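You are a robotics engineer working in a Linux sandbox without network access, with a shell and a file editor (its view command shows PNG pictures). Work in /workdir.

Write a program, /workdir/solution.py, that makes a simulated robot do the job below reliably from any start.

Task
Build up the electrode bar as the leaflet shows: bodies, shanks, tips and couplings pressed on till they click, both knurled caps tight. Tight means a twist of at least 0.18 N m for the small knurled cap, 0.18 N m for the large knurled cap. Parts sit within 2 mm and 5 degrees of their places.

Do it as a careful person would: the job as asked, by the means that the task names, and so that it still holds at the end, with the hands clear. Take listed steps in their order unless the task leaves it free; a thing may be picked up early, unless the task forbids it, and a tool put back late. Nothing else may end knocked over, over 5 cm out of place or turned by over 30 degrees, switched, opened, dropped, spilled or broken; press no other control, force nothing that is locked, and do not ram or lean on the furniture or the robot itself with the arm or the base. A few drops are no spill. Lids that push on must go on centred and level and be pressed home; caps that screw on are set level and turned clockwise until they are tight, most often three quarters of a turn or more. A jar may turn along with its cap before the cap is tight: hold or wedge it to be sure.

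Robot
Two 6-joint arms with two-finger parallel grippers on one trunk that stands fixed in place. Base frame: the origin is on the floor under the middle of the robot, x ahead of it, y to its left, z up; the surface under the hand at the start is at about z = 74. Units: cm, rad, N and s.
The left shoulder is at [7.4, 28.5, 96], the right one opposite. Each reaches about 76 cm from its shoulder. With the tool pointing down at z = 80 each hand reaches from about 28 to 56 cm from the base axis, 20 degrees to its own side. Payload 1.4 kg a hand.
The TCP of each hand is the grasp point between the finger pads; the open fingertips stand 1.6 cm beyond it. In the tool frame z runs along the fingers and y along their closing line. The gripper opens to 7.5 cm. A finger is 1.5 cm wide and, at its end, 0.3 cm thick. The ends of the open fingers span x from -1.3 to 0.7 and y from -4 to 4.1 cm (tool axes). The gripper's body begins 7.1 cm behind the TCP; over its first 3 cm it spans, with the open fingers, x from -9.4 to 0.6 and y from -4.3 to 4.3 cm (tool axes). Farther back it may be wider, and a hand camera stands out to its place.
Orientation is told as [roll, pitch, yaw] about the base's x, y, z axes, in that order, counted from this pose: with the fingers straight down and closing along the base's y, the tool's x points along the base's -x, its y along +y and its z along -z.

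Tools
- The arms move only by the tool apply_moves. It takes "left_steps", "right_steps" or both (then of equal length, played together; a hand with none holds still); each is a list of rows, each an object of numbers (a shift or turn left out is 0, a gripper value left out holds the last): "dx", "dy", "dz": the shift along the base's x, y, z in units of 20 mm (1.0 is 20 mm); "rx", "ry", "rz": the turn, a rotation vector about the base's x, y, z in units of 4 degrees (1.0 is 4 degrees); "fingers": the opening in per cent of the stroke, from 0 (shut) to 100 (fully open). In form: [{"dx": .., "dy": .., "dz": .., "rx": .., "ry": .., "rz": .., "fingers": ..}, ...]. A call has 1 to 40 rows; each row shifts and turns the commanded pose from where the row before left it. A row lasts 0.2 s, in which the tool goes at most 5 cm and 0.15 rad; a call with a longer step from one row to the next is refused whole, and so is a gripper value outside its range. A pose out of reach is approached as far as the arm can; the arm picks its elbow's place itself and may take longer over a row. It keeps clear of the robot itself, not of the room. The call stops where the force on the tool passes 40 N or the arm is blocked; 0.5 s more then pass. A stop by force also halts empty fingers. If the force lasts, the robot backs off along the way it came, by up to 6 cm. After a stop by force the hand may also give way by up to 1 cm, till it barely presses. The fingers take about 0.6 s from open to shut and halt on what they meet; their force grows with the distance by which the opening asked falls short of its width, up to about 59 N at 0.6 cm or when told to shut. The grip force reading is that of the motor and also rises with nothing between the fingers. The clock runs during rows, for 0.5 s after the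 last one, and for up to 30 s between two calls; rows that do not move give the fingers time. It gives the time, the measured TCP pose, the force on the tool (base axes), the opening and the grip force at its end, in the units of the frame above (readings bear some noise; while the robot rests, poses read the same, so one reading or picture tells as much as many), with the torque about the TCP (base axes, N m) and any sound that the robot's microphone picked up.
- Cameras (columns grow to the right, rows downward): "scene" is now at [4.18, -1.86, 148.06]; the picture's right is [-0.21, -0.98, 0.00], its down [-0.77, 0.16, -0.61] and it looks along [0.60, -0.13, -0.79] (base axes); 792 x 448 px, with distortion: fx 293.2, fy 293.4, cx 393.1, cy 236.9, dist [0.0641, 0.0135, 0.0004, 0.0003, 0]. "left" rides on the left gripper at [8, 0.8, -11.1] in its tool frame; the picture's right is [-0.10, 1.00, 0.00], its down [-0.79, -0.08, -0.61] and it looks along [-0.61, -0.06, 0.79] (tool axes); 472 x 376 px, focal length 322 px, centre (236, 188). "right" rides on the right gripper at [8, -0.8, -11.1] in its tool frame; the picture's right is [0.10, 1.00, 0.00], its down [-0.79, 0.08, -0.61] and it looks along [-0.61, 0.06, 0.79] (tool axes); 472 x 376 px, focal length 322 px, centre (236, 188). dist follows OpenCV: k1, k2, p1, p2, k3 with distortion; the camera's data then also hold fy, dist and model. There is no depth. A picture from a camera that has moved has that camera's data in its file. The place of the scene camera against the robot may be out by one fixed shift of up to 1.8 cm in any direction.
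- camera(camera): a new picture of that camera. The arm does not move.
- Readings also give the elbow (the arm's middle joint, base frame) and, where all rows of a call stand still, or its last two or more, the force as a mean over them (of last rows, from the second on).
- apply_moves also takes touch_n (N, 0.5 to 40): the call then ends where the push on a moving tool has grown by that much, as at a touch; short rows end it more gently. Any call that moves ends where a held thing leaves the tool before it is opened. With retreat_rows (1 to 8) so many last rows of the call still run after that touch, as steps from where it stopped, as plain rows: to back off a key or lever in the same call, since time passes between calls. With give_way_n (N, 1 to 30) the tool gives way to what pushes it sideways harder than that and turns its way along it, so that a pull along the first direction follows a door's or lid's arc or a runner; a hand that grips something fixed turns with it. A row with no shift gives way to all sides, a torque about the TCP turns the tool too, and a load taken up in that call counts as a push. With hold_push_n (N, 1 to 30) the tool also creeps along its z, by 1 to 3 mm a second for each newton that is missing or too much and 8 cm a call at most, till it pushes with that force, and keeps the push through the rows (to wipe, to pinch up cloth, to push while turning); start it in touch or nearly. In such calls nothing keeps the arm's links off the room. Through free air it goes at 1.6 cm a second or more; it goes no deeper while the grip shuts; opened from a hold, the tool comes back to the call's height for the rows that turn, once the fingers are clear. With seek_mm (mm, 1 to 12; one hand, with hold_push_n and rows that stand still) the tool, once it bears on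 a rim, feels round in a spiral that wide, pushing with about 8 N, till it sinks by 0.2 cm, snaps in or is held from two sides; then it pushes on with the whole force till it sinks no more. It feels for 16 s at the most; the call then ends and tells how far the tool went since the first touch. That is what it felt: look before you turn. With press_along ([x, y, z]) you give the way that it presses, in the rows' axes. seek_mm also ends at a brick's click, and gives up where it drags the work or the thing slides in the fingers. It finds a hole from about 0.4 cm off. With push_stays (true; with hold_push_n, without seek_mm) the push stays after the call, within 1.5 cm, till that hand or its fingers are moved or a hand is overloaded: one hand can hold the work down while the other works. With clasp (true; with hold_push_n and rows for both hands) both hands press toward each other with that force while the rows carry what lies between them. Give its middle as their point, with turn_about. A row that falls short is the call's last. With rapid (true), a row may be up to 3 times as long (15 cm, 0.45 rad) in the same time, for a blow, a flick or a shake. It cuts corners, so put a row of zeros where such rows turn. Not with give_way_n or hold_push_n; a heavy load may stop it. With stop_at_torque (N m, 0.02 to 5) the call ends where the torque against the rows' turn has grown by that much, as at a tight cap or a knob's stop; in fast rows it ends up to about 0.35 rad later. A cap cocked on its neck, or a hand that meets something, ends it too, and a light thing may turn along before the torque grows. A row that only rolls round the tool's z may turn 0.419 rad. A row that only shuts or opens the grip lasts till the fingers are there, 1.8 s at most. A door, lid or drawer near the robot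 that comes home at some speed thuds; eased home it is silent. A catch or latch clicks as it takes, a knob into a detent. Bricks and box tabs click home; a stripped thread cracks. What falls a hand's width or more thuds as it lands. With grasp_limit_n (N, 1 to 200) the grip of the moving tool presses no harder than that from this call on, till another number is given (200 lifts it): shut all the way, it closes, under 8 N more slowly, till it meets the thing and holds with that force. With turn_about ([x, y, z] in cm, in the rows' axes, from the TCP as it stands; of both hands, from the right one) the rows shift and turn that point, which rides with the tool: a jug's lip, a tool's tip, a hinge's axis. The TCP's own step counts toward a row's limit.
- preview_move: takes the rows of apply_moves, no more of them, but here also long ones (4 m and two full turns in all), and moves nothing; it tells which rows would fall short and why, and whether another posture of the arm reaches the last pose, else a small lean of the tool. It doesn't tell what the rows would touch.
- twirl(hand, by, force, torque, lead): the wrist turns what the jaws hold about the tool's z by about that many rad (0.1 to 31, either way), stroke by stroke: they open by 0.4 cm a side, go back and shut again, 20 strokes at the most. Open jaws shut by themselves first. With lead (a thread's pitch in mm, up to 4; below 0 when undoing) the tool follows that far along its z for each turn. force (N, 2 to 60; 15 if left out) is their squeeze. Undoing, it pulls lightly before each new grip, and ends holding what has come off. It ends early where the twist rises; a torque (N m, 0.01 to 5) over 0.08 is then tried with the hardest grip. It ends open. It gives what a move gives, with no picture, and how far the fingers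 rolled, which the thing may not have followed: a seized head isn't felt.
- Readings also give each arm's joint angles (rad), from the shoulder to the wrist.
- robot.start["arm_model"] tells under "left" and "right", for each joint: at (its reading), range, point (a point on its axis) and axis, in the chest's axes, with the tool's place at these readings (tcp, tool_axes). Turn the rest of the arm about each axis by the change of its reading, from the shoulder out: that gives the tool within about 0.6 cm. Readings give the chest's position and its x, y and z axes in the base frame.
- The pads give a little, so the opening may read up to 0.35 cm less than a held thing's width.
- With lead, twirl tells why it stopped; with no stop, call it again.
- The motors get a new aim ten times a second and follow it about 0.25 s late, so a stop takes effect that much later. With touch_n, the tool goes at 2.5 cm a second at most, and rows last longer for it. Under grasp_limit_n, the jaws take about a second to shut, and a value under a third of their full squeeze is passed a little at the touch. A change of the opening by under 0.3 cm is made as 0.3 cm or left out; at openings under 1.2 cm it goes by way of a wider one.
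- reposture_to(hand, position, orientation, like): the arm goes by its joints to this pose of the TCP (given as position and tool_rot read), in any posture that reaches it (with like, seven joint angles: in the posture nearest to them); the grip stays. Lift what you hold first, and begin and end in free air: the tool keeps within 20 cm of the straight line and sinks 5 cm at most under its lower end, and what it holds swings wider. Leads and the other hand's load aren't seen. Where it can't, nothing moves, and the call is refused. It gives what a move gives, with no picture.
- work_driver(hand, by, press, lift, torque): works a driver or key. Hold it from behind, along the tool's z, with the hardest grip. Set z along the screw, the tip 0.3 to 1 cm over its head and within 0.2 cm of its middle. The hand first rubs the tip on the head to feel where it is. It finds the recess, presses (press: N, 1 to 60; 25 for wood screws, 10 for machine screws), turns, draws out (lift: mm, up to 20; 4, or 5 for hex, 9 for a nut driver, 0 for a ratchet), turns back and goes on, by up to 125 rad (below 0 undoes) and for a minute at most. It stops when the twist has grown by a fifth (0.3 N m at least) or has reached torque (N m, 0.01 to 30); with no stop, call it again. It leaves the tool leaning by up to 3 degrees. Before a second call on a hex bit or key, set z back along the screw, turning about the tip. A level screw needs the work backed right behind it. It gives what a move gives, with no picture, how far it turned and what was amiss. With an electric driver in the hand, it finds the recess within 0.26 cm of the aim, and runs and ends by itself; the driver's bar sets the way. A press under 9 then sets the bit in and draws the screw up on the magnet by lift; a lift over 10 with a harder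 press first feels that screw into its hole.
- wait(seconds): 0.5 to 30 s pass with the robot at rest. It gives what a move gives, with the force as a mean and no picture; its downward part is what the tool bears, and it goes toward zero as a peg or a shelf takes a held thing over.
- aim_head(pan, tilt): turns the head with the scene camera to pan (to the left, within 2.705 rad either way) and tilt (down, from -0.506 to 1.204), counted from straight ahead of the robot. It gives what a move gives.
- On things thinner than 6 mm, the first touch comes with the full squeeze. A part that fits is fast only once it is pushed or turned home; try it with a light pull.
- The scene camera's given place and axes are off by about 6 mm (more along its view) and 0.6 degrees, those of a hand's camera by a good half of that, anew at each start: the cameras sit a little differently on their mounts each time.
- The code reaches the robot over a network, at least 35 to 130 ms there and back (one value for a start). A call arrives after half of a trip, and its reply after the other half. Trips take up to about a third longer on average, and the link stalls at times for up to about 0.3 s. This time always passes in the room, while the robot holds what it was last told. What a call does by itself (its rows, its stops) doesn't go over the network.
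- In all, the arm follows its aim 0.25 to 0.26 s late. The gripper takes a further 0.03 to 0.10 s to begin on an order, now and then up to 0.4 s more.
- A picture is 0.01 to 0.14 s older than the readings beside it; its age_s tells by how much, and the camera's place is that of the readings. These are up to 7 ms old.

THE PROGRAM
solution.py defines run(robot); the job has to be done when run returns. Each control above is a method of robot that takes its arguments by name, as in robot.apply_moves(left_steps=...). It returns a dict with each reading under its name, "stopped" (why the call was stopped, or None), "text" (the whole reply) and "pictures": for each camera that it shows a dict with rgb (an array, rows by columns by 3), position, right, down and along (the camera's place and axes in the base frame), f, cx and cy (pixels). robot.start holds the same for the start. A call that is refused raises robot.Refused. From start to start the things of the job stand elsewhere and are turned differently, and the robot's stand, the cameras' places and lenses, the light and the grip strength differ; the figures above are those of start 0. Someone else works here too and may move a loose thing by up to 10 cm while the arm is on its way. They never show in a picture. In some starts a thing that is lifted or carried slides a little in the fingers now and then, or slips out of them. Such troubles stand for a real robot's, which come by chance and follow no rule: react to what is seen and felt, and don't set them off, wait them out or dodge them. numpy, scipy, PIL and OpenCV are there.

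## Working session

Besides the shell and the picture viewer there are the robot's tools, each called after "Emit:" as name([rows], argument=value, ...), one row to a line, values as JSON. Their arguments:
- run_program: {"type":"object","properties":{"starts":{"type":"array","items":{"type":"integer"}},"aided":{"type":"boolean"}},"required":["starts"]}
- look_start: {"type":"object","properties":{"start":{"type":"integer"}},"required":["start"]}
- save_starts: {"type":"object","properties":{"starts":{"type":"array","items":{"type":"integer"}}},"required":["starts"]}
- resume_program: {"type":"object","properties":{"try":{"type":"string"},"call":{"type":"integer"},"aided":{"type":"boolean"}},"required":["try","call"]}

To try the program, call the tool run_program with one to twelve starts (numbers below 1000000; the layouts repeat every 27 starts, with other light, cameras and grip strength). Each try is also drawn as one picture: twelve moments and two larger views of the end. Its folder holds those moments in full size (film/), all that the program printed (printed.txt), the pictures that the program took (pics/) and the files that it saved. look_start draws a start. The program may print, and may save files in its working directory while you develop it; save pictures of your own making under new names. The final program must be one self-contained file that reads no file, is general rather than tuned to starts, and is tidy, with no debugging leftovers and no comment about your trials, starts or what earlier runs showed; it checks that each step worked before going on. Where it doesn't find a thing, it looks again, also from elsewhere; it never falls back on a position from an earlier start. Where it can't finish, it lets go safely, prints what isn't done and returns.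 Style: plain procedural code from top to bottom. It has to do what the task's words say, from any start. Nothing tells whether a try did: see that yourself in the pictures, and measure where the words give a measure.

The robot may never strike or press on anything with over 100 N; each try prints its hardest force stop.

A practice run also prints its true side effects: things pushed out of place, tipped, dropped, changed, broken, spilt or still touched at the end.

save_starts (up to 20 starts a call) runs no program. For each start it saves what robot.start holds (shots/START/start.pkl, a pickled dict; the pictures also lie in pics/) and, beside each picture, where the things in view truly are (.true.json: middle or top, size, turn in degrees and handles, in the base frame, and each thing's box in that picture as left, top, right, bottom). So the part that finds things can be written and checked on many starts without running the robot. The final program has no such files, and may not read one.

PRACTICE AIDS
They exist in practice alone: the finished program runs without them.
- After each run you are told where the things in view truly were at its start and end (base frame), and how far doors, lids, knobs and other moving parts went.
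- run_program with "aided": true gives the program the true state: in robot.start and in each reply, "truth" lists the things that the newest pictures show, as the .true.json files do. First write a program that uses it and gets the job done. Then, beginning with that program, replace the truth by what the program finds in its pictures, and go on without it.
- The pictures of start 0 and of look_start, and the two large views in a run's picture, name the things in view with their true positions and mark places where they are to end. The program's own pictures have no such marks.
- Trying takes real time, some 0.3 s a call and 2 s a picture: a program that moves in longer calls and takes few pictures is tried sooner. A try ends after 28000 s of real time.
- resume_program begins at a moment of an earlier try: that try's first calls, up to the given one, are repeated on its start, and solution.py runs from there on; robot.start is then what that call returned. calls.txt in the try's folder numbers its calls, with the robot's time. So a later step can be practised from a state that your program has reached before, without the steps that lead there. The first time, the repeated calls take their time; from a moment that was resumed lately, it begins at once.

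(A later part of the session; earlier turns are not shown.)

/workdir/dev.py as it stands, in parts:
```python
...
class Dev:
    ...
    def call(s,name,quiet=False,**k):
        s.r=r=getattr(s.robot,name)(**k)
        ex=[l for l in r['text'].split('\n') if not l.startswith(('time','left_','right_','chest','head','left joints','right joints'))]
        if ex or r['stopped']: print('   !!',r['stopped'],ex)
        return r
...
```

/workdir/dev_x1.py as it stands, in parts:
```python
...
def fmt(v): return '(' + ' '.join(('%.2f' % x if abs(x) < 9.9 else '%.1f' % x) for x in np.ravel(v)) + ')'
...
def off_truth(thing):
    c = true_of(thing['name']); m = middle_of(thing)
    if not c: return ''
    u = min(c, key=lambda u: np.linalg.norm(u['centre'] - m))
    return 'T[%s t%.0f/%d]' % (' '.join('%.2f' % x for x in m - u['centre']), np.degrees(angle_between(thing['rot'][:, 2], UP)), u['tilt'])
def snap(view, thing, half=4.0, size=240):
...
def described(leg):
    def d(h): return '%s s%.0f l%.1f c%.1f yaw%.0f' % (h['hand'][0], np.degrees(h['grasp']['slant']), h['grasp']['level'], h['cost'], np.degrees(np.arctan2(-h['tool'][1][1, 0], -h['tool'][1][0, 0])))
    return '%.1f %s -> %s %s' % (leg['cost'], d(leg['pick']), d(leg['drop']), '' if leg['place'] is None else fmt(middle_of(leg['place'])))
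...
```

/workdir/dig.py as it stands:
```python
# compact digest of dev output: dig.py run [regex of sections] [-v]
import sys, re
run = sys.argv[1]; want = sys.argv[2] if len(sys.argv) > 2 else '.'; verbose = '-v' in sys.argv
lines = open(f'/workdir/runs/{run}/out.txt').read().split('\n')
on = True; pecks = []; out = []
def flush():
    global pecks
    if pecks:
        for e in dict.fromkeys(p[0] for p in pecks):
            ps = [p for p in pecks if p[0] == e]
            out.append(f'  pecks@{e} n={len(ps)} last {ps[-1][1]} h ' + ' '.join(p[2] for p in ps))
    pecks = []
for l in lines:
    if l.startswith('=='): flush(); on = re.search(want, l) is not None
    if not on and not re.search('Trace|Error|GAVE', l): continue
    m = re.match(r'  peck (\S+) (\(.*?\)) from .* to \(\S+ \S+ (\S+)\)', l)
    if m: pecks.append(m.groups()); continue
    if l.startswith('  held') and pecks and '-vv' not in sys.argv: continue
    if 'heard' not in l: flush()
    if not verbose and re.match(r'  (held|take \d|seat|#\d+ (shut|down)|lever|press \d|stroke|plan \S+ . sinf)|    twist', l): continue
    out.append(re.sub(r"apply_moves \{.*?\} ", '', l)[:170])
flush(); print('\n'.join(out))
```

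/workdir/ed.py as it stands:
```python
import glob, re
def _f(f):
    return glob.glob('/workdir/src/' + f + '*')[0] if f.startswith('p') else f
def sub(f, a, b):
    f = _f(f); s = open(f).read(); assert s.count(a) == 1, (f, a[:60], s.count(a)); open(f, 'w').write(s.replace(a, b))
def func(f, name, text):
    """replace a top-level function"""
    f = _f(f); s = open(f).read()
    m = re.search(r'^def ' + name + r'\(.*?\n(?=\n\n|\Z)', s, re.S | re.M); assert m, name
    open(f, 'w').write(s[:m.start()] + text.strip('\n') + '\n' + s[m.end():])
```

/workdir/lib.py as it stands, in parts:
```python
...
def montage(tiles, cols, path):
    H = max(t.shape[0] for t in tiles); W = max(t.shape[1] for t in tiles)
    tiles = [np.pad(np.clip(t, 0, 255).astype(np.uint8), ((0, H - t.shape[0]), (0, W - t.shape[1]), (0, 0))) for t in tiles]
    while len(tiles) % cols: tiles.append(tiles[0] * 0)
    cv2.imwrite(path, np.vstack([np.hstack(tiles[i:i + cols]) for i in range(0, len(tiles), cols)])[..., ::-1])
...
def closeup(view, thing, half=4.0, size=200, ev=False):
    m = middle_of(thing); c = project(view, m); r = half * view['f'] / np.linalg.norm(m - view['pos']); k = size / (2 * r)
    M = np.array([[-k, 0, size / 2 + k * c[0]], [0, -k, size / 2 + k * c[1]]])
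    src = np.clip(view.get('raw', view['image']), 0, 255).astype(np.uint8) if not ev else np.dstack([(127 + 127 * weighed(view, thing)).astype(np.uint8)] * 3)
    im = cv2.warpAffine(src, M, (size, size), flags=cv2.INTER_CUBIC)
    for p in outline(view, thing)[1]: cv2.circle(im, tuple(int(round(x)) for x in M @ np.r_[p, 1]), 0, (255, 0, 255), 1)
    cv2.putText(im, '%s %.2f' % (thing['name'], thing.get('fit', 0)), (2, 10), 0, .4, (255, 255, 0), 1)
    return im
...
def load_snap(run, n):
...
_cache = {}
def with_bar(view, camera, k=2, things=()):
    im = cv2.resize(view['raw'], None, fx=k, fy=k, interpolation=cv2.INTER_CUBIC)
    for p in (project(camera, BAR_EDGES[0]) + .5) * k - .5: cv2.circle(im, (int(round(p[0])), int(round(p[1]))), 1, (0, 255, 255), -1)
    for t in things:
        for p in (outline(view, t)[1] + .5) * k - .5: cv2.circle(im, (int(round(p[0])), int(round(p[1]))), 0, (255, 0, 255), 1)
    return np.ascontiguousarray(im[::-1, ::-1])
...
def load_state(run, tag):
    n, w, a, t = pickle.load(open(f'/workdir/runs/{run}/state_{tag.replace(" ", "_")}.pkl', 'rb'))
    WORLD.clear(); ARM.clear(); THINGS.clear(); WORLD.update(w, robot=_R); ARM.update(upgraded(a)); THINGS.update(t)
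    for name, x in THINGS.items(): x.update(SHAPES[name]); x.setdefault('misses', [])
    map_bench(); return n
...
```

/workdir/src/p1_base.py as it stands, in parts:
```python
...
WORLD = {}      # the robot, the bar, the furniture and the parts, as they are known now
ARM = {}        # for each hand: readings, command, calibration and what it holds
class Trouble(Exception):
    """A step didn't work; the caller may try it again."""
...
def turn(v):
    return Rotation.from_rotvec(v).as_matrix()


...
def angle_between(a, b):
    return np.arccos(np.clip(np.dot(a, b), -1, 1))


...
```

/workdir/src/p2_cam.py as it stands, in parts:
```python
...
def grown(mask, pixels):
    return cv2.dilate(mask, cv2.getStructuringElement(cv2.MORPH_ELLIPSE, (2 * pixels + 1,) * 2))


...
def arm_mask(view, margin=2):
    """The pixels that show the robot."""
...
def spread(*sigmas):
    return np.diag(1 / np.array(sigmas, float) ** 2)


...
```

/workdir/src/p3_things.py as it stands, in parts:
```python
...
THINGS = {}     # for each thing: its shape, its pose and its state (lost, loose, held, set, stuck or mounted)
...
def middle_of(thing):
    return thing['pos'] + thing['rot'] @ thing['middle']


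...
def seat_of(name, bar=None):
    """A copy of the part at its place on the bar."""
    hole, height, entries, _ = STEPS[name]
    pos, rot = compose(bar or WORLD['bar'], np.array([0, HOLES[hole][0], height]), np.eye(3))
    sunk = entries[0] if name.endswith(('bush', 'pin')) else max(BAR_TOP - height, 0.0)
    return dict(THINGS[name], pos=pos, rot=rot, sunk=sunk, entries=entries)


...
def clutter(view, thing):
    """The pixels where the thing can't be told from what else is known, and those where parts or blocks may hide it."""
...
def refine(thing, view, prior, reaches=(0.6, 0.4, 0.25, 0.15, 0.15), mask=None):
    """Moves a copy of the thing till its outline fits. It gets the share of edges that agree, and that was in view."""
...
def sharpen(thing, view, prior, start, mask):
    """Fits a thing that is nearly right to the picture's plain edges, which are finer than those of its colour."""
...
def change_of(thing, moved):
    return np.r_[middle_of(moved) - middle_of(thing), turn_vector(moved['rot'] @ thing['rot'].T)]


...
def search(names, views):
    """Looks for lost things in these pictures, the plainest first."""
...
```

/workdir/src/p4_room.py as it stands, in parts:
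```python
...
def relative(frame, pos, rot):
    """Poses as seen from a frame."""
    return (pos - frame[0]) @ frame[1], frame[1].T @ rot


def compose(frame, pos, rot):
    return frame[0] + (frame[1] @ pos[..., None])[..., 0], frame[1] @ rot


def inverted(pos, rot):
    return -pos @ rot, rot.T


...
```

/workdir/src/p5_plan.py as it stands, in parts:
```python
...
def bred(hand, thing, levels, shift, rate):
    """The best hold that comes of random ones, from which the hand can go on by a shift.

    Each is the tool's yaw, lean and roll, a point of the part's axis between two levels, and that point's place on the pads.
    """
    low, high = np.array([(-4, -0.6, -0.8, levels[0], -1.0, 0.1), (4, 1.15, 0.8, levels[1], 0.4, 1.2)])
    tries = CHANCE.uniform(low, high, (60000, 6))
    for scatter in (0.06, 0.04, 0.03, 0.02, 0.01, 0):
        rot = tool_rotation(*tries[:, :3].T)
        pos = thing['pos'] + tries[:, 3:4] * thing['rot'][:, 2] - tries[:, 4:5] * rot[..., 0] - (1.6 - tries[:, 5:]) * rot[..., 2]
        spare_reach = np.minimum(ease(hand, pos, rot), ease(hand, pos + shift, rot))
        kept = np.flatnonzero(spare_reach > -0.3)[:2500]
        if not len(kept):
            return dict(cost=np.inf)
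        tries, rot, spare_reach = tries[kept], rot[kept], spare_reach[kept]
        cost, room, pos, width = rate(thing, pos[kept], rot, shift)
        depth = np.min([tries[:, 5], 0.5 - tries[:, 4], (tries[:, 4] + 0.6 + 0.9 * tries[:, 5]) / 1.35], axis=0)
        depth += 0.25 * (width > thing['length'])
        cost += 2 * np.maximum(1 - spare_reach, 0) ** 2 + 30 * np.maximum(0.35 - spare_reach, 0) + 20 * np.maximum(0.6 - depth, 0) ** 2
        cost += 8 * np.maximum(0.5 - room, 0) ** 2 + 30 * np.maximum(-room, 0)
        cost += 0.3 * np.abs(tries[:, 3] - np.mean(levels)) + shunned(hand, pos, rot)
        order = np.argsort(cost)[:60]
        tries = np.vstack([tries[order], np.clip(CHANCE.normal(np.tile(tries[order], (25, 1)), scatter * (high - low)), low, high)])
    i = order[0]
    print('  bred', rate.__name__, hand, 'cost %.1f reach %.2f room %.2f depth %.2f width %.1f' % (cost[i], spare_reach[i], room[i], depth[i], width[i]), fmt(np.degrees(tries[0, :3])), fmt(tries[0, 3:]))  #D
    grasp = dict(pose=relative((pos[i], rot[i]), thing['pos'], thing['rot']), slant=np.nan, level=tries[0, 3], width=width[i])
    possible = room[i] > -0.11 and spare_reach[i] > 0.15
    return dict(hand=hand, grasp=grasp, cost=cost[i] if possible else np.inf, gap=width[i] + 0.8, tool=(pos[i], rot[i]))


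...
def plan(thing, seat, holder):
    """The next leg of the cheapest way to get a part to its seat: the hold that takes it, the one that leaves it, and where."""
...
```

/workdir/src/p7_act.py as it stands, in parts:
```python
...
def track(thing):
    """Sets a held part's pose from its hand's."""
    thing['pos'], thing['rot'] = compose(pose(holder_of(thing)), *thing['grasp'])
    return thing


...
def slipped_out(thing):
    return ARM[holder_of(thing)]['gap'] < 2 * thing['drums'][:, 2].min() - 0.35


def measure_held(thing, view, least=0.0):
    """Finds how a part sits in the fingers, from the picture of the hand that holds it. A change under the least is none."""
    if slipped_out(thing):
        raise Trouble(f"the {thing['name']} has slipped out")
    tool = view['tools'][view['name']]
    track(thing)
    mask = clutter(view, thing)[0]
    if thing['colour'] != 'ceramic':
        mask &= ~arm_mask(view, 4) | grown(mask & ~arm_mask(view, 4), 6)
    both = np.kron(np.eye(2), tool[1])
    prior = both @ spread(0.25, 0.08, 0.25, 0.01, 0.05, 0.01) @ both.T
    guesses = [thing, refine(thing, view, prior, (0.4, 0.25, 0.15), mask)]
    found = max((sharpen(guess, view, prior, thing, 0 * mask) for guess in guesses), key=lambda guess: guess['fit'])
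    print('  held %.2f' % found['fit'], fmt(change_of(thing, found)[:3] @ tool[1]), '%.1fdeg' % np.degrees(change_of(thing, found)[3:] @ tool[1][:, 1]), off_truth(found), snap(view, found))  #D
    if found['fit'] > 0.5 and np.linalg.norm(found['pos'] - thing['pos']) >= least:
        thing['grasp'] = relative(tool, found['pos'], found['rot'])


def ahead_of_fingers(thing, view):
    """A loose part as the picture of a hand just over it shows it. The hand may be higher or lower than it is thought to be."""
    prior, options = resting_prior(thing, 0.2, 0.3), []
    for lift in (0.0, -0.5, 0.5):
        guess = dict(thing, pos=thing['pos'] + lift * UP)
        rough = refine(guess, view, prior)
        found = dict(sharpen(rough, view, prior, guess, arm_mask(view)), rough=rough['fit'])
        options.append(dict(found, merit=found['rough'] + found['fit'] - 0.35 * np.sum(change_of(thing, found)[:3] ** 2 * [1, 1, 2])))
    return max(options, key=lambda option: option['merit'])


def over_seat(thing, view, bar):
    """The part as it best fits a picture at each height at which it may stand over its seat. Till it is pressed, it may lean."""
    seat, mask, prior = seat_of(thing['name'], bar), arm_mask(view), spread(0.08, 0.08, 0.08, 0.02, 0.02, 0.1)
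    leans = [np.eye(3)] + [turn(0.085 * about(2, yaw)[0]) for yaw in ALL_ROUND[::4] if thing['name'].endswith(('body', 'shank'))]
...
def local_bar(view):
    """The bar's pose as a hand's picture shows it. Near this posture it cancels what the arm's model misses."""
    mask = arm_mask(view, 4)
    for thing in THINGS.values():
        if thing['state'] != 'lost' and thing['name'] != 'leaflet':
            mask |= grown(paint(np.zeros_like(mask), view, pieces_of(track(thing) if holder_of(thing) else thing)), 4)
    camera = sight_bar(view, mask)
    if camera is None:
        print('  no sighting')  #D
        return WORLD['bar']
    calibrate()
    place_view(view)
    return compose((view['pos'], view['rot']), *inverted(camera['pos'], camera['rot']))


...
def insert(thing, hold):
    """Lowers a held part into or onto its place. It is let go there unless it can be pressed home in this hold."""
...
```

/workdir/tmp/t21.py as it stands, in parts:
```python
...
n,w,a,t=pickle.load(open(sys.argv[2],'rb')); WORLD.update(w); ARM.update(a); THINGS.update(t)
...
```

```bash
cd /workdir && python3 dig.py 037_start30 'coupling' -v | grep -v resync | sed -n '7,200p' | cut -c1-150 | awk 'NR<=48 || /TROUBLE|==|plan|seat|!!/'
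```

```text
  take 0.79 0.96 (-0.09 0.11 0.06) T[-0.11 -0.29 0.04 t90/90] #939
  #947 shut 1.96 err (0.06 -0.01 -0.02) 0.3deg gap 1.83
  held 0.83 (-0.02 0.00 0.06) -1.4deg T[-0.15 -0.24 -0.00 t91/90] #949
  plan 4.8 r sinf l0.0 c0.7 yaw107 -> r sinf l0.0 c0.5 yaw-30 (36.0 -15.0 75.0)
  held 0.87 (0.00 0.01 -0.00) -0.2deg T[0.00 -0.28 0.05 t91/90] #952
  #954 down err (0.32 0.01 -0.04) 0.7deg gap 1.83
  examine (36.7 -15.3 75.0) fit 0.99 seen 1.00 lead 0.24 T[-0.01 -0.35 -0.02 t90/90] #961
  plan 2.6 l s-40 l2.8 c1.5 yaw-29 -> l s-40 l2.8 c1.1 yaw70 
  take 0.92 0.94 (-0.01 0.03 0.02) T[-0.02 -0.32 0.00 t92/90] #967
  #974 shut 1.96 err (-0.03 -0.02 0.11) 0.1deg gap 1.84
  held 0.76 (0.03 -0.01 0.06) 0.3deg T[0.07 -0.33 0.02 t92/90] #976
  plan 0.9 l sinf l0.0 c0.8 yaw-29 -> l sinf l0.0 c0.9 yaw70 
  seat (-0.03 -0.87 -0.11) (0.00 0.10)
  held 0.80 (0.02 -0.01 -0.00) 0.6deg T[-0.03 -0.26 -0.17 t0/1] #979
  pecks@1.35 n=28 last (-0.43 -1.19) h 0.92 0.97 0.95 0.95 0.93 0.94 0.94 0.96 0.93 0.94 0.94 0.94 0.95 0.95 0.95 0.97 0.95 0.92 0.94 0.94 0.94 0.92 0
  in (0.10 0.23 0.59) F (1.00 0.50 10.0)
  left T[-0.02 0.83 -1.40 t0/0]
  over (0.43 0.50 0.37 0.39 0.29 0.33 0.28) 0.72 (-0.02 0.01 -0.00) T[-0.02 0.83 -1.40 t0/0] #1225
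  TROUBLE the blue coupling isn't between the fingers 1225
  over (0.44 0.40 0.31 0.41 0.27 0.32 0.29) 0.72 (-0.01 0.01 0.00) T[-0.02 0.83 -1.40 t0/0] #1226
  over (0.29 0.39 0.33 0.40 0.32 0.30 0.33) 1.00 (0.05 -0.00 0.00) T[11.28 -0.97 4.20 t0/90] #1230
  over (0.23 0.32 0.14 0.14 0.16 0.23 0.20) 1.00 (-0.02 -0.01 0.01) T[11.28 -0.97 4.20 t0/90] #1233
  over (0.08 0.09 0.09 0.17 0.16 0.16 0.09) 1.00 (-0.00 -0.00 -0.00) T[11.28 -0.97 4.20 t0/90] #1236
  TROUBLE the blue coupling isn't down in its place 1236
  examine (36.6 3.38 75.0) fit 0.96 seen 1.00 lead 0.21 T[-0.10 -0.12 -0.02 t90/90] #1242
  plan 5.4 r s90 l2.2 c0.2 yaw-6 -> r s90 l2.2 c0.2 yaw90 (36.0 -15.0 75.0)
  take 0.88 0.99 (-0.04 -0.08 0.08) T[-0.14 -0.20 0.06 t90/90] #1247
  #1251 shut 1.96 err (0.00 -0.08 -0.02) 0.1deg gap 1.86
  held 0.85 (-0.07 0.01 0.08) -0.6deg T[-0.17 -0.14 -0.02 t89/90] #1253
  plan 5.0 r sinf l0.0 c0.0 yaw-6 -> r sinf l0.0 c0.0 yaw90 (36.0 -15.0 75.0)
  held 0.90 (-0.01 -0.00 0.01) -0.3deg T[-0.05 -0.29 -0.07 t90/91] #1258
  #1262 down err (-0.03 0.03 -0.08) 0.4deg gap 1.85
  examine (35.7 -15.0 75.0) fit 0.98 seen 1.00 lead 0.24 T[-0.17 -0.33 -0.02 t90/90] #1269
  plan 2.6 r s55 l3.0 c1.1 yaw90 -> r s55 l3.0 c1.5 yaw-30 
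  take 0.93 1.00 (0.03 0.00 0.04) T[-0.14 -0.33 0.02 t89/90] #1273
  #1278 shut 1.96 err (0.03 0.14 0.02) 0.4deg gap 1.83
  held 0.88 (0.03 0.01 0.00) 0.4deg T[-0.15 -0.25 0.00 t89/90] #1280
  plan 0.9 r sinf l0.0 c0.3 yaw90 -> r sinf l0.0 c0.9 yaw-30 
  seat (-0.12 -0.02 0.13) (0.00 -0.06)
  held 0.79 (-0.04 0.00 0.08) -0.4deg T[-0.02 -0.26 0.12 t1/1] #1285
  pecks@1.35 n=2 last (-0.12 -0.02) h 1.12 0.29
  in (-0.11 -0.07 0.29) F (0.80 2.30 9.70)
  left T[-0.02 -0.17 -0.50 t0/1]
  over (0.54 0.70 0.50 0.95 0.57 0.44 0.42) 0.74 (0.03 -0.01 0.02) T[-0.02 -0.17 -0.50 t0/1] #1309
  #1313 shut 1.96 err (0.03 -0.01 0.01) 0.2deg gap 1.86
  lever 4.2 reach 49.9
  press 10 (0.20 0.90 7.60) (0.08 0.10 0.05) moved (-0.17 -0.06 -0.33)
  press 15 (1.30 -0.50 12.4) (0.11 0.13 0.03) moved (-0.22 -0.07 -0.54)
   !! #1318 t=2051.3 ['heard: snap', 'stopped in row 3 (left hand): the force on the tool passed its limit at 40 N (the readings are from after the st
== red coupling t 2054.6
  plan 6.3 r s112 l3.0 c0.9 yaw31 -> r s112 l3.0 c0.7 yaw90 (42.0 -36.0 75.0)
  plan 4.8 r sinf l0.0 c0.1 yaw31 -> r sinf l0.0 c0.1 yaw90 (42.0 -36.0 75.0)
  plan 2.4 r s-48 l2.8 c1.2 yaw-91 -> r s-48 l2.8 c1.2 yaw-110 
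  plan 1.2 r sinf l0.0 c0.5 yaw-91 -> r sinf l0.0 c1.2 yaw-110 
  seat (-0.04 1.00 -0.01) (-0.13 -0.06)
  TROUBLE the red coupling doesn't go in 1652
  plan 3.6 r sinf l0.0 c1.7 yaw129 -> r sinf l0.0 c3.6 yaw-90 
  seat (-0.03 -0.09 0.05) (0.03 -0.17)
   !! #1690 t=2596.2 ['heard: snap']
```

```bash
cd /workdir && cat > tmp/seatstat.py <<'EOF'
import sys,re,glob,numpy as np,collections
A=[]
for r in sys.argv[1:]:
  for f in sorted(glob.glob(f'runs/{r}_*/out.txt')):
    sec=None; L=open(f).read().split('\n')
    for i,l in enumerate(L):
        if l.startswith('=='): sec=' '.join(l.split()[1:3])
        m=re.match(r'  seat \((\S+) (\S+) (\S+)\)',l)
        if m:
            c=np.array([float(m[k]) for k in (1,2,3)]); last=None; n=0; call=re.search(r'#(\d+)',L[i+1])
            for k in L[i+1:]:
                p=re.match(r'  peck \S+ \((\S+) (\S+)\) from \((\S+) (\S+) (\S+)\) to \((\S+) (\S+) (\S+)\)',k)
                if p: last=np.array([float(p[1]),float(p[2])]); n+=1
                if k.startswith(('  in ','  TROUBLE')): break
            if last is None: continue
            A.append((*c,*last,n))
            if np.abs(c[:2]).max()>0.38 or n>9: print(f.split('/')[1],sec,c,'found',last,'n',n,call and call[1])
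A=np.array(A); print(len(A)); print('corr rms',np.sqrt((A[:,:3]**2).mean(0)), 'median abs',np.median(np.abs(A[:,:3]),0))
EOF
python3 tmp/seatstat.py 037 033; sed -n '/^def sight_bar/,/^def /p;/^def fit_bar/,/^def /p' src/p2*; grep -n "^def " src/p2*
```

```text
037_start19 large bush [ 0.04  0.05 -0.04] found [-0.12 -0.19] n 11 244
037_start28 small bush [-0.02  0.54 -0.02] found [ 0.1  -0.14] n 27 246
037_start30 blue coupling [-0.03 -0.87 -0.11] found [-0.43 -1.19] n 28 979
037_start30 red coupling [-0.04  1.   -0.01] found [-0.16  0.36] n 31 1369
037_start32 large body [-0.01  0.06  0.06] found [-0.45 -0.26] n 18 152
037_start38 small body [ 0.05 -0.11  0.04] found [-0.27 -0.15] n 13 96
037_start38 short shank [ 0.01  0.1  -0.  ] found [-0.07 -0.3 ] n 11 810
037_start42 small bush [-0.03  0.18  0.09] found [-0.19 -0.14] n 16 204
037_start42 large bush [ 0.06  0.07 -0.07] found [-0.14 -0.17] n 12 335
037_start42 short tube [ 0.1  -0.14  0.03] found [-0.22 -0.02] n 10 866
033_start13 long tube [-0.09  0.01 -0.09] found [-0.33 -0.07] n 18 593
033_start17 large body [ 0.01 -0.05 -0.04] found [-0.07 -0.53] n 30 148
033_start17 large body [-0.14  0.12 -0.08] found [-0.18 -0.28] n 30 375
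033_start17 large body [ 0.09  0.03 -0.09] found [-0.03  0.51] n 19 651
033_start17 small bush [ 0.06 -0.1   0.11] found [-0.26 -0.42] n 30 830
033_start17 small bush [ 0.06 -0.07 -0.07] found [-0.06  0.65] n 29 1083
033_start4 short tube [ 0.1  -0.18  0.12] found [-0.18 -0.3 ] n 30 707
033_start9 large bush [0.08 0.19 0.03] found [-0.04 -0.05] n 10 239
318
corr rms [0.06548081 0.11292008 0.095677  ] median abs [0.04 0.05 0.05]
def fit_bar(camera, mask, reaches, prior):
    """Moves a camera, given in the bar's frame, till the bar's edges fit. Gives the agreement and the information."""
    points, along, outward, faces, polarity = BAR_EDGES
    start = camera['pos'], camera['rot']
    for reach in reaches:
        pixels, normals = edge_normals(camera, points, along, outward)
        seen = (unit(camera['pos'] - points) * faces).sum(1) > 0.2
        seen &= ~hidden_by_box(points, camera['pos'], np.r_[0.02 - BAR_HALF, 0], np.r_[BAR_HALF, BAR_TOP] - 0.02)
        seen &= unmasked(mask, pixels) & ((points - camera['pos']) @ camera['rot'][:, 2] > 3)
        if seen.sum() < 30:
            return 0.0, None
        shifts, strengths = find_edges(camera['image'], pixels[seen], normals[seen], reach, polarity[seen])
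        so_far = np.r_[camera['pos'] - start[0], turn_vector(camera['rot'] @ start[1].T)]
        slopes = -edge_slopes(camera, points[seen], normals[seen], camera['pos'])
        step, information, agreement = robust_step(slopes, shifts, strengths, reach, prior, so_far)
        camera['pos'], camera['rot'] = camera['pos'] + step[:3], turn(step[3:]) @ camera['rot']
    return agreement, information


def bench_grid(height, cell):
def sight_bar(view, mask):
    """Measures a hand camera's pose against the bar and keeps the sighting. Gives that camera, or None.

    The long edges fit anywhere along the bar, so the fit is begun at several places along it.
    """
    arm, starts, fits = ARM[view['name']], [camera_on_bar(view)], []
    span, leeway, least = (1.0, 0.02, 0.55) if arm['calibrated'] else (2.5, 0.05, 0.78)
    if not arm['calibrated']:
        starts.append(aimed_at_bar(starts[0], mask))
        for start in starts:
            fit_bar(start, mask, (12, 10, 8, 6), spread(1.5, 1.5, 1.5, .1, .1, .1))
    for start, shift in product(starts, np.arange(-span, span + 0.1, 0.5)):
        camera = dict(start, pos=start['pos'] + [0, shift, 0])
        agreement, information = fit_bar(camera, mask, (8, 5, 3, 2, 2), spread(*[25 * leeway] * 3, *[leeway] * 3))
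        fits.append((agreement - 0.04 * (arm['calibrated'] and shift != 0), information, camera))
    agreement, information, camera = max(fits, key=lambda fit: fit[0])
    WORLD['last fits'] = [(fit[0], fit[2]['pos'][1] - starts[0]['pos'][1]) for fit in fits]  #D
    if agreement < least:
        return None
    doubt = max(abs(fit[2]['pos'][1] - camera['pos'][1]) for fit in fits if fit[0] > agreement - 0.04)
    covariance = np.linalg.inv(information + spread(2, 2, 2, .2, .2, .2)) + np.diag([0, doubt ** 2, 0, 0, 0, 0])
    arm['sightings'].append((view['hands'][view['name']][0], camera['pos'], camera['rot'], covariance))
    return camera
9:def nominal_mount(hand):
16:def make_view(name, picture):
27:def place_view(view):
38:def photograph(name):
42:def project(view, points):
51:def at_height(view, pixels, height):
61:def sample(image, pixels):
67:def unmasked(mask, pixels):
74:def paint(mask, view, pieces, value=1):
86:def grown(mask, pixels):
90:def framed(mask):
95:def box_corners(low, high):
99:def hand_pieces(gap, with_camera):
114:def arm_mask(view, margin=2):
127:def edge_normals(view, points, along, outward):
134:def find_edges(image, pixels, normals, reach, polarity):
149:def edge_slopes(view, points, normals, pivot):
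157:def robust_step(slopes, shifts, strengths, reach, prior, so_far):
168:def spread(*sigmas):
172:def fit_mount(hand, views):
221:def bar_edge_table():
250:def hidden_by_box(points, eye, low, high):
257:def copper_evidence(view):
264:def camera_on_bar(view):
270:def aimed_at_bar(camera, mask):
283:def fit_bar(camera, mask, reaches, prior):
302:def bench_grid(height, cell):
307:def laid_out(view, channel, places):
313:def best_rectangle(evidence, places, half, yaws):
327:def find_bar(view):
347:def arm_slopes(hand, q, point):
354:def calibrate():
389:def sight_bar(view, mask):
```

```bash
cd /workdir && sed -n 345,388p src/p2*; cat > tmp/a.py <<'EOF'
import sys; sys.path.insert(0,'/workdir')
from lib import *
import inspect
tiles=[]
for run,n in (('037_start28',246),('037_start30',979),('037_start30',1369)):
    r=load_snap(run,n); view=r[0] if isinstance(r,tuple) else r
    print(run,n,[(round(a,2),round(b,2)) for a,b in WORLD['last fits']], np.sqrt(np.diag(ARM[view['name']]['sightings'][-1][3]))[:3])
    s=ARM[view['name']]['sightings'][-1]
    tiles.append(with_bar(view,dict(view,pos=s[1],rot=s[2]),k=1))
montage(tiles,3,'tmp/m.png')
EOF
python3 tmp/a.py
```

```text
def arm_slopes(hand, q, point):
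    """How a point of the tool shifts and turns with the arm's joint offsets and the tilt and shift of its base."""
    pos, rot, pivots, axes = true_chain(hand, q)
    pivots, axes = np.vstack([pivots, [ARM[hand]['base'][0]] * 2]), np.vstack([axes, np.eye(3)[:2]])
    return np.vstack([np.hstack([np.cross(axes, pos + rot @ point - pivots), axes]), np.eye(6)[:3]]).T


def calibrate():
    """Fits the bar's pose and each arm's joint offsets, base and camera mount to all sightings of the bar."""
    unknown = np.eye(38)
    for _ in range(3):
        bar_pos, bar_rot = WORLD['bar']
        leeway = spread(1e-3, 1e-3, 1e-3, 1e-4) if 'floor' in WORLD else spread(3, 3, 0.05, 0.1)
        terms = [(unknown[:4], leeway, np.array([0, 0, (TABLE - bar_pos[2]) * ('floor' not in WORLD), 0]))]
        for i, (hand, arm) in enumerate(ARM.items()):
            model, mount = np.split(unknown[4 + 17 * i:21 + 17 * i], [11])
            nominal, (seen, information) = nominal_mount(hand), arm['mount seen']
            terms.append((mount, information, seen - np.r_[arm['mount'][0] - nominal[0], turn_vector(arm['mount'][1] @ nominal[1].T)]))
            angles = np.r_[arm['offset'], turn_vector(arm['base'][1])[:2]]
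            terms.append((ANGLE_MIX @ model[:8], spread(*ANGLE_LEEWAY), ANGLE_MEAN - ANGLE_MIX @ angles))
            home = np.array([35, 25 * SIDE[hand], 90.0])
            q = inverse(hand, home, TOOL_DOWN)
            terms.append((arm_slopes(hand, q, np.zeros(3))[:3] @ model, spread(*HOME_LEEWAY), home - true_chain(hand, q)[0]))
            for q, camera_pos, camera_rot, covariance in arm['sightings']:
                tool = true_chain(hand, q)[:2]
                eye, measured = compose(tool, *arm['mount']), compose(WORLD['bar'], camera_pos, camera_rot)
                error = np.r_[measured[0] - eye[0], turn_vector(measured[1] @ eye[1].T)]
                slopes = arm_slopes(hand, q, arm['mount'][0]) @ model + np.kron(np.eye(2), tool[1]) @ mount
                slopes[:3] -= unknown[:3]
                slopes[:, 3] = -np.r_[np.cross(UP, measured[0] - bar_pos), UP]
                both = np.kron(np.eye(2), bar_rot)
                weight = np.linalg.inv(both @ covariance @ both.T + np.diag([0.06 ** 2] * 3 + [0.0025 ** 2] * 3))
                terms.append((slopes, weight / (1 + error @ weight @ error / 20 * (len(arm['sightings']) > 3)), error))
        step = np.linalg.solve(sum(slopes.T @ weight @ slopes for slopes, weight, _ in terms),
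                               sum(slopes.T @ weight @ error for slopes, weight, error in terms))
        WORLD['bar'] = (bar_pos + step[:3], about(2, step[3]) @ bar_rot)
        for arm, change in zip(ARM.values(), step[4:].reshape(2, 17)):
            arm['offset'] = arm['offset'] + change[:6]
            arm['base'] = (arm['base'][0] + change[8:11], turn(np.r_[change[6:8], 0]) @ arm['base'][1])
            arm['mount'] = (arm['mount'][0] + change[11:14], turn(change[14:]) @ arm['mount'][1])


037_start28 246 [(np.float64(0.83), np.float64(-1.07)), (np.float64(0.86), np.float64(-0.56)), (np.float64(0.83), np.float64(0.13)), (np.float64(0.81), np.float64(0.37)), (np.float64(0.82), np.float64(1.01))] [0.09 1.57 0.09]
037_start30 979 [(np.float64(0.7), np.float64(-0.83)), (np.float64(0.7), np.float64(-0.45)), (np.float64(0.79), np.float64(-0.03)), (np.float64(0.78), np.float64(0.75)), (np.float64(0.81), np.float64(0.85))] [0.1  0.92 0.12]
037_start30 1369 [(np.float64(0.93), np.float64(-0.98)), (np.float64(0.9), np.float64(-0.71)), (np.float64(0.91), np.float64(0.16)), (np.float64(0.9), np.float64(0.31)), (np.float64(0.77), np.float64(1.09))] [0.09 1.31 0.12]
```

View /workdir/tmp/m.png

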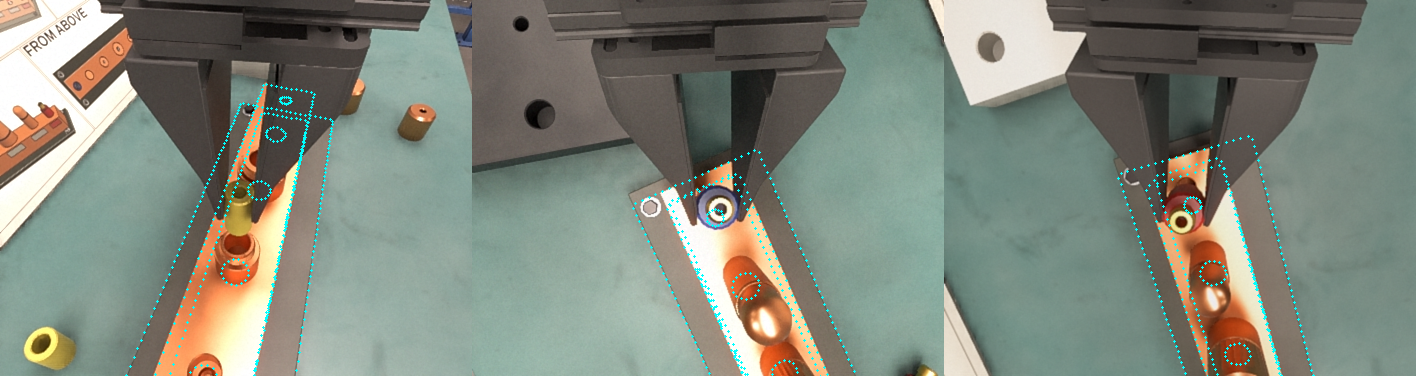

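```bash
cd /workdir && cat > /tmp/e2.py <<'EOF'
import sys; sys.path.insert(0,'/workdir')
from ed import *
sub('p2', """camera['pos'], camera['rot'], covariance))
    return camera""", """camera['pos'], camera['rot'], covariance))
    return dict(camera, doubt=doubt)""")
sub('p7', """    return compose((view['pos'], view['rot']), *inverted(camera['pos'], camera['rot']))
""", """    pos, rot = compose((view['pos'], view['rot']), *inverted(camera['pos'], camera['rot']))
    lengthwise = (pos - WORLD['bar'][0]) @ rot[:, 1]
    trust = 1 / (1 + (camera['doubt'] / 0.4) ** 2 + (lengthwise / 0.4) ** 4)
    return pos - (1 - trust) * lengthwise * rot[:, 1], rot
""")
func('p7', 'measure_held', '''
def measure_held(thing, view, least=0.0):
    """Finds how a part sits in the fingers, from the picture of the hand that holds it. A shift under the least is none."""
    if slipped_out(thing):
        raise Trouble(f"the {thing['name']} has slipped out")
    tool = view['tools'][view['name']]
    track(thing)
    mask = clutter(view, thing)[0]
    if thing['colour'] != 'ceramic':
        mask &= ~arm_mask(view, 4) | grown(mask & ~arm_mask(view, 4), 6)
    both = np.kron(np.eye(2), tool[1])
    prior = both @ spread(0.25, 0.08, 0.25, 0.01, 0.05, 0.01) @ both.T

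    def fitted(start):
        guesses = [start, refine(start, view, prior, (0.4, 0.25, 0.15), mask)]
        return max((sharpen(guess, view, prior, start, 0 * mask) for guess in guesses), key=lambda guess: guess['fit'])

    found = fitted(thing)
    usual = found['fit']  #D
    if found['fit'] < 0.72:
        pads = tool[0] + 0.7 * tool[1][:, 2]
        for angle, slip in product((0, 0.25, -0.25, 0.5, -0.5, 0.75, -0.75), (0, 0.6, -0.6)):
            swing = turn(angle * tool[1][:, 1])
            other = fitted(dict(thing, pos=pads + swing @ (thing['pos'] + slip * thing['rot'][:, 2] - pads), rot=swing @ thing['rot']))
            if other['fit'] > max(found['fit'] + 0.16, 0.72):
                found = dict(other, fit=other['fit'] - 0.16)
    print('  held %.2f' % usual, fmt(change_of(thing, found)[:3] @ tool[1]), '%.1fdeg' % np.degrees(change_of(thing, found)[3:] @ tool[1][:, 1]), off_truth(found), snap(view, found), 'ANEW %.2f' % found['fit'] if found['fit'] != usual else '')  #D
    if found['fit'] > 0.5 and np.linalg.norm(found['pos'] - thing['pos']) >= least:
        thing['grasp'] = relative(tool, found['pos'], found['rot'])
        if angle_between(found['rot'][:, 2], thing['rot'][:, 2]) > 0.2:
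            raise Trouble(f"the {thing['name']} has swung round in the fingers")
''')
EOF
python3 /tmp/e2.py; sed -n 96,108p lib.py; sed -n '/^def load_snap/,/^def with_bar/p' lib.py; tail -20 lib.py
```

```text
    view, w, a, t, thing, truth = pickle.load(open(f'/workdir/runs/{run}/snap/{n:04d}.pkl', 'rb'))
    WORLD.clear(); ARM.clear(); THINGS.clear(); WORLD.update(w, robot=_R); ARM.update(upgraded(a)); THINGS.update(t); _R.truth = truth; _R.n = n
    for name, x in THINGS.items(): x.update(SHAPES[name]); x.setdefault('misses', [])
    thing.update(SHAPES[thing['name']])
    R = _cache.setdefault(run, None) or records(run); _cache[run] = R
    base = int(open(f'/workdir/runs/{run}/base.txt').read()) if os.path.exists(f'/workdir/runs/{run}/base.txt') else 0
    i = n - base
    while R[i][0] != 'camera': i -= 1
    view['raw'] = R[i][2]['pictures'][view['name']]['rgb']; view['image'] = cv2.GaussianBlur(view['raw'].astype(np.float32), (0, 0), 0.6)
    return view, thing
_cache = {}
def with_bar(view, camera, k=2, things=()):
    im = cv2.resize(view['raw'], None, fx=k, fy=k, interpolation=cv2.INTER_CUBIC)
def load_snap(run, n):
    view, w, a, t, thing, truth = pickle.load(open(f'/workdir/runs/{run}/snap/{n:04d}.pkl', 'rb'))
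    WORLD.clear(); ARM.clear(); THINGS.clear(); WORLD.update(w, robot=_R); ARM.update(upgraded(a)); THINGS.update(t); _R.truth = truth; _R.n = n
    for name, x in THINGS.items(): x.update(SHAPES[name]); x.setdefault('misses', [])
    thing.update(SHAPES[thing['name']])
    R = _cache.setdefault(run, None) or records(run); _cache[run] = R
    base = int(open(f'/workdir/runs/{run}/base.txt').read()) if os.path.exists(f'/workdir/runs/{run}/base.txt') else 0
    i = n - base
    while R[i][0] != 'camera': i -= 1
    view['raw'] = R[i][2]['pictures'][view['name']]['rgb']; view['image'] = cv2.GaussianBlur(view['raw'].astype(np.float32), (0, 0), 0.6)
    return view, thing
_cache = {}
def with_bar(view, camera, k=2, things=()):
    def __getattr__(s, name):
        def g(**k):
            s.n += 1; assert s.R[s.n][0] == name, (s.n, name, s.R[s.n][0]); return s.R[s.n][2]
        return g
def all_truth(run, upto=None):
    truth = {}
    for name, k, r in records(run)[:upto]:
        for t in r.get('truth') or []: truth.setdefault((t['name'], tuple(np.round(np.array(t['centre']) / 3)) if 'tip' in t['name'] else 0), t)
    return list(truth.values())
def load_state(run, tag):
    n, w, a, t = pickle.load(open(f'/workdir/runs/{run}/state_{tag.replace(" ", "_")}.pkl', 'rb'))
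    WORLD.clear(); ARM.clear(); THINGS.clear(); WORLD.update(w, robot=_R); ARM.update(upgraded(a)); THINGS.update(t)
    for name, x in THINGS.items(): x.update(SHAPES[name]); x.setdefault('misses', [])
    map_bench(); return n
def plan_view(thing, half=12, k=2, size=300):
    H = WORLD['heights'][..., 0]; m = middle_of(thing); i, j = heights_at(m)
    im = cv2.applyColorMap((np.clip((H - TABLE) / 8, 0, 1) * 255 * (H > 0)).astype(np.uint8), cv2.COLORMAP_VIRIDIS)[..., ::-1].copy()
    for piece in pieces_of(thing): cv2.polylines(im, [cv2.convexHull(np.stack(heights_at(piece)[::-1], -1).astype(np.int32))], True, (255, 0, 0))
    r = int(half / MAP_CELL); im = np.pad(im, ((r, r), (r, r), (0, 0)))[i:i + 2 * r, j:j + 2 * r][::-1, ::-1]
    return cv2.resize(np.ascontiguousarray(im), (size, size), interpolation=cv2.INTER_NEAREST)
```

```bash
cd /workdir && cat > tmp/heldtest.py <<'EOF'
import sys; sys.path.insert(0,'/workdir')
from lib import *
import re, io, contextlib, time
import lib
lib.snap=lambda *a,**k:''
n=0;t0=time.time()
for f in sorted(glob.glob(f'runs/{sys.argv[1]}*/out.txt')):
    run=f.split('/')[1]; seen={}; lib._cache.clear()
    for l in open(f):
        if l.startswith('=='): sec=' '.join(l.split()[1:3])
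        m=re.match(r'  held ([\d.]+) .* #(\d+)',l)
        if m and float(m[1])<0.72:
            seen[sec]=seen.get(sec,0)+1
            if seen[sec]>4: continue
            view,thing=load_snap(run,int(m[2])); t=THINGS[thing['name']]
            b=io.StringIO(); n+=1
            with contextlib.redirect_stdout(b):
                try: measure_held(t,view)
                except Trouble as e: print(e)
            if 'ANEW' in b.getvalue() or float(m[1])<0.5: print(run,sec,m[2],b.getvalue().strip().replace('\n',' | '))
print(n,time.time()-t0)
EOF
python3 tmp/heldtest.py 037
```

```text
037_start19 small pin 326 held 0.48 (0.01 -0.04 -0.00) 0.1deg T[0.13 -0.17 0.46 t0/0]
037_start30 small pin 298 held 0.37 (0.00 0.01 -0.01) 0.6deg T[0.18 -0.34 -0.08 t1/0]
037_start30 small pin 302 held 0.40 (-0.04 -0.00 0.01) -0.1deg T[-0.02 -0.26 -0.16 t0/0]
037_start32 large body 149 held 0.55 (0.86 0.00 -0.08) 29.6deg T[-0.53 -0.12 0.38 t60/56]  ANEW 0.61 | the large body has swung round in the fingers
037_start37 small bush 253 held 0.62 (-0.28 0.06 0.41) 1.3deg T[-0.11 0.20 -0.56 t2/1]  ANEW 0.63
037_start37 short shank 769 held 0.29 (0.06 -0.01 0.04) 1.0deg T[-0.16 0.17 0.35 t101/100]
037_start38 small bush 264 held 0.67 (-0.57 0.03 0.37) -12.9deg T[0.01 0.21 -0.21 t13/1]  ANEW 0.72 | the small bush has swung round in the fingers
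70 21.923678398132324
```

```bash
cd /workdir && cat > tmp/a.py <<'EOF'
import sys; sys.path.insert(0,'/workdir')
from lib import *
import lib
lib.snap=lambda *a,**k:''
tiles=[]
for run,n in (('037_start32',149),('037_start37',253),('037_start38',264),('037_start37',769)):
    view,thing=load_snap(run,n); t=THINGS[thing['name']]
    tiles.append(closeup(view,thing,3,size=260))
    try: measure_held(t,view)
    except Trouble: pass
    t['pos'],t['rot']=compose(view['tools'][view['name']],*t['grasp'])
    tiles.append(closeup(view,t,3,size=260))
montage(tiles,4,'tmp/m.png')
EOF
python3 tmp/a.py >/dev/null
```

```text
(no output)
```

View /workdir/tmp/m.png

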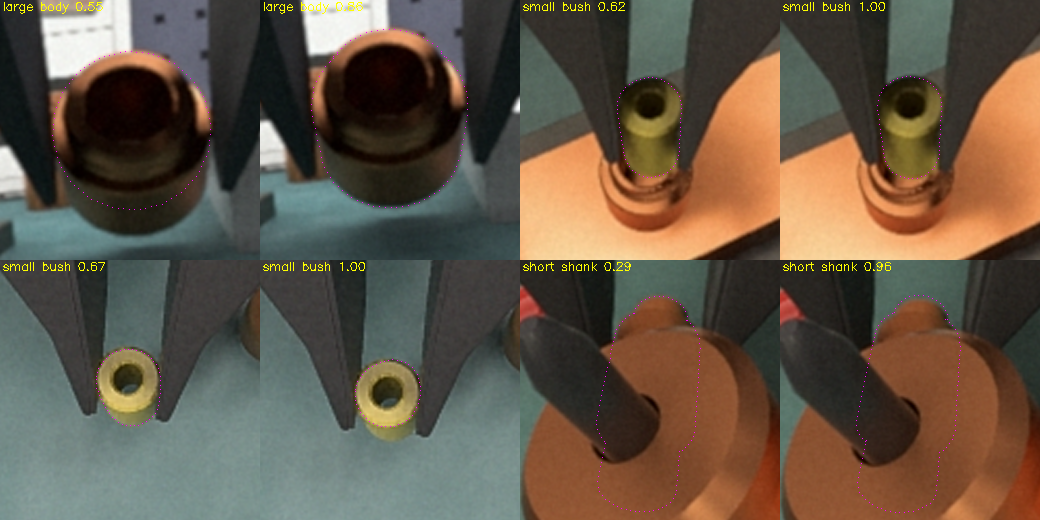

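```bash
cd /workdir && cat > /tmp/e3.py <<'EOF'
import sys; sys.path.insert(0,'/workdir')
from ed import *
sub('p7', "    if found['fit'] < 0.72:\n        pads", "    if found['fit'] < 0.72 and thing['colour'] == 'copper':\n        pads")
sub('p5', """    low, high = np.array([(-4, -0.6, -0.8, levels[0], -1.0, 0.1), (4, 1.15, 0.8, levels[1], 0.4, 1.2)])""",
"""    low, high = np.array([(-4, -0.6, -0.8, levels[0], -1.0, -0.3), (4, 1.15, 0.8, levels[1], 0.4, 1.2)])""")
sub('p5', """        depth += 0.25 * (width > thing['length'])
""", """        depth += 0.4 * ((width > thing['length']) | (width == 0))
""")
sub('p5', """    possible = room[i] > -0.11 and spare_reach[i] > 0.15
""", """    possible = room[i] > -0.11 and spare_reach[i] > 0.15 and depth[i] > 0.08
""")
EOF
python3 /tmp/e3.py; cat > tmp/l7.py <<'EOF'
import sys; sys.path.insert(0,'/workdir')
from lib import *
for run in ('037_start34','033_start7'):
    load_state(run,'long shank'); WORLD['failed']=[]; t=THINGS['short shank']
    print(run,fmt(middle_of(t)),fmt(THINGS['black holder']['pos']))
    print(described(plan(t,seat_of(t['name']),None)))
EOF
python3 tmp/l7.py; sed -n 99,113p src/p2*
```

```text
037_start34 (74.7 36.2 75.1) (61.5 36.3 75.4)
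  bred rate_grips left cost 35.3 reach 0.35 room -0.61 depth 0.21 width 2.2 (-93.1 4.65 45.4) (3.21 0.28 0.21)
  bred rate_pushes left cost 10.7 reach 0.32 room -0.00 depth 0.10 width 0.0 (-95.1 1.75 45.8) (-2.00 0.31 -0.30)
  bred rate_grips left cost 3.0 reach 0.39 room 0.18 depth 0.61 width 5.7 (6.01 55.5 -1.26) (2.27 0.14 0.21)
  bred rate_pushes left cost 3.9 reach 0.36 room 0.03 depth 0.35 width 0.0 (-94.2 1.85 45.7) (7.56 0.30 -0.05)
  bred rate_grips left cost 10.6 reach 0.36 room 0.18 depth 0.13 width 2.4 (63.3 33.0 -45.8) (2.42 0.37 0.13)
9.4 l snan l-2.0 c9.4 yaw-96 -> l s0 l4.5 cinf yaw-0 
033_start7 (74.7 35.9 75.1) (61.6 36.2 75.4)
  bred rate_grips left cost 32.8 reach 0.34 room -0.57 depth 0.26 width 2.1 (-91.7 5.97 43.8) (4.03 0.24 0.26)
  bred rate_pushes left cost 6.4 reach 0.38 room 0.00 depth 0.25 width 0.0 (104.0 10.3 -45.8) (-2.00 0.39 -0.15)
  bred rate_grips left cost 2.1 reach 0.53 room 0.40 depth 0.52 width 5.7 (4.13 55.3 0.91) (3.61 0.38 0.21)
  bred rate_pushes left cost 2.4 reach 0.37 room 0.09 depth 0.48 width 0.0 (-95.3 1.34 44.7) (7.56 0.21 0.08)
  bred rate_grips left cost 10.6 reach 0.34 room 0.16 depth 0.17 width 2.4 (62.0 33.2 -43.8) (2.45 0.33 0.19)
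6.3 l snan l-2.0 c6.3 yaw111 -> l s0 l4.5 cinf yaw-1 
def hand_pieces(gap, with_camera):
    """The gripper as convex pieces in its tool frame."""
    tip = np.array([[0.45, 0, 1.6], [-0.65, 0, 1.6], [0.45, 0.3, 1.6], [-0.65, 0.3, 1.6]])
    knee = np.array([[0.62, 0, -1.2], [-3.1, 0, -1.2], [0.62, 0.76, -1.2], [-3.1, 0.76, -1.2]])
    root = np.array([[0.7, 0, -5.8], [-7.4, 0, -5.8], [0.7, 2.7, -5.8], [-7.4, 2.7, -5.8]])
    foot = box_corners((-9.4, 0, -9), (0.3, 2.7, -7.2))
    pieces = [(np.vstack(pair) + [0, gap / 2, 0]) * [1, s, 1]
              for pair in ((tip, knee), (knee, root), (root, foot)) for s in (1, -1)]
    pieces += [box_corners((-9.4, -5.2, -11), (0.3, 5.2, -7.2)), box_corners((-9.4, -3.3, -9), (0.9, 3.3, -6.5))]
    if with_camera:
        camera = box_corners((-0.95, -1.75, -0.95), (0.95, 1.75, 0.95)) @ about(1, 0.66) + [8.9, 0, -11.85]
        pieces += [box_corners((-7.6, -3.2, -27), (-1.1, 3.2, -11)), box_corners((-1, -1.2, -12.8), (8, 1.2, -11.4)), camera]
    return pieces
```

```bash
cd /workdir && for s in 34 29 35 32; do echo $s $(cat runs/037_start$s/saved.txt | tr '\n' ';'); done; sed -n '1,3p;899,902p' runs/037_start34/calls.txt | cut -c1-150
```

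```text
34 survey 91;small body set 139;small body 154;large body set 238;large body 257;small bush set 303;small bush 304;large bush set 343;large bush 344;small pin set 381;small pin 382;large pin set 411;large pin 412;small cap set 445;small cap 570;large cap set 624;large cap 741;long tube set 798;long tube 799;short tube set 836;short tube 837;long shank set 882;long shank 899;end 939;
29 survey 74;small body set 123;small body 136;large body set 201;large body 217;small bush set 243;small bush 244;large bush set 270;large bush 271;small pin set 301;small pin 302;large pin set 325;large pin 326;small cap set 353;small cap 473;large cap set 502;large cap 616;long tube set 645;long tube 646;end 1202;
35 survey 70;small body set 93;small body 107;large body set 149;large body 166;small bush set 196;small bush 197;large bush set 226;large bush 227;small pin set 268;small pin 269;large pin set 296;large pin 297;small cap set 327;small cap 431;large cap set 463;large cap 570;long tube set 605;long tube 606;end 1155;
32 survey 80;small body set 116;small body 130;large body set 275;large body set 278;end 721;
1 1.5 s apply_moves
2 3.5 s apply_moves
3 4.7 s aim_head
899 1397.8 s camera
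900 1398.8 s apply_moves
901 1399.8 s apply_moves
902 1400.9 s apply_moves
```

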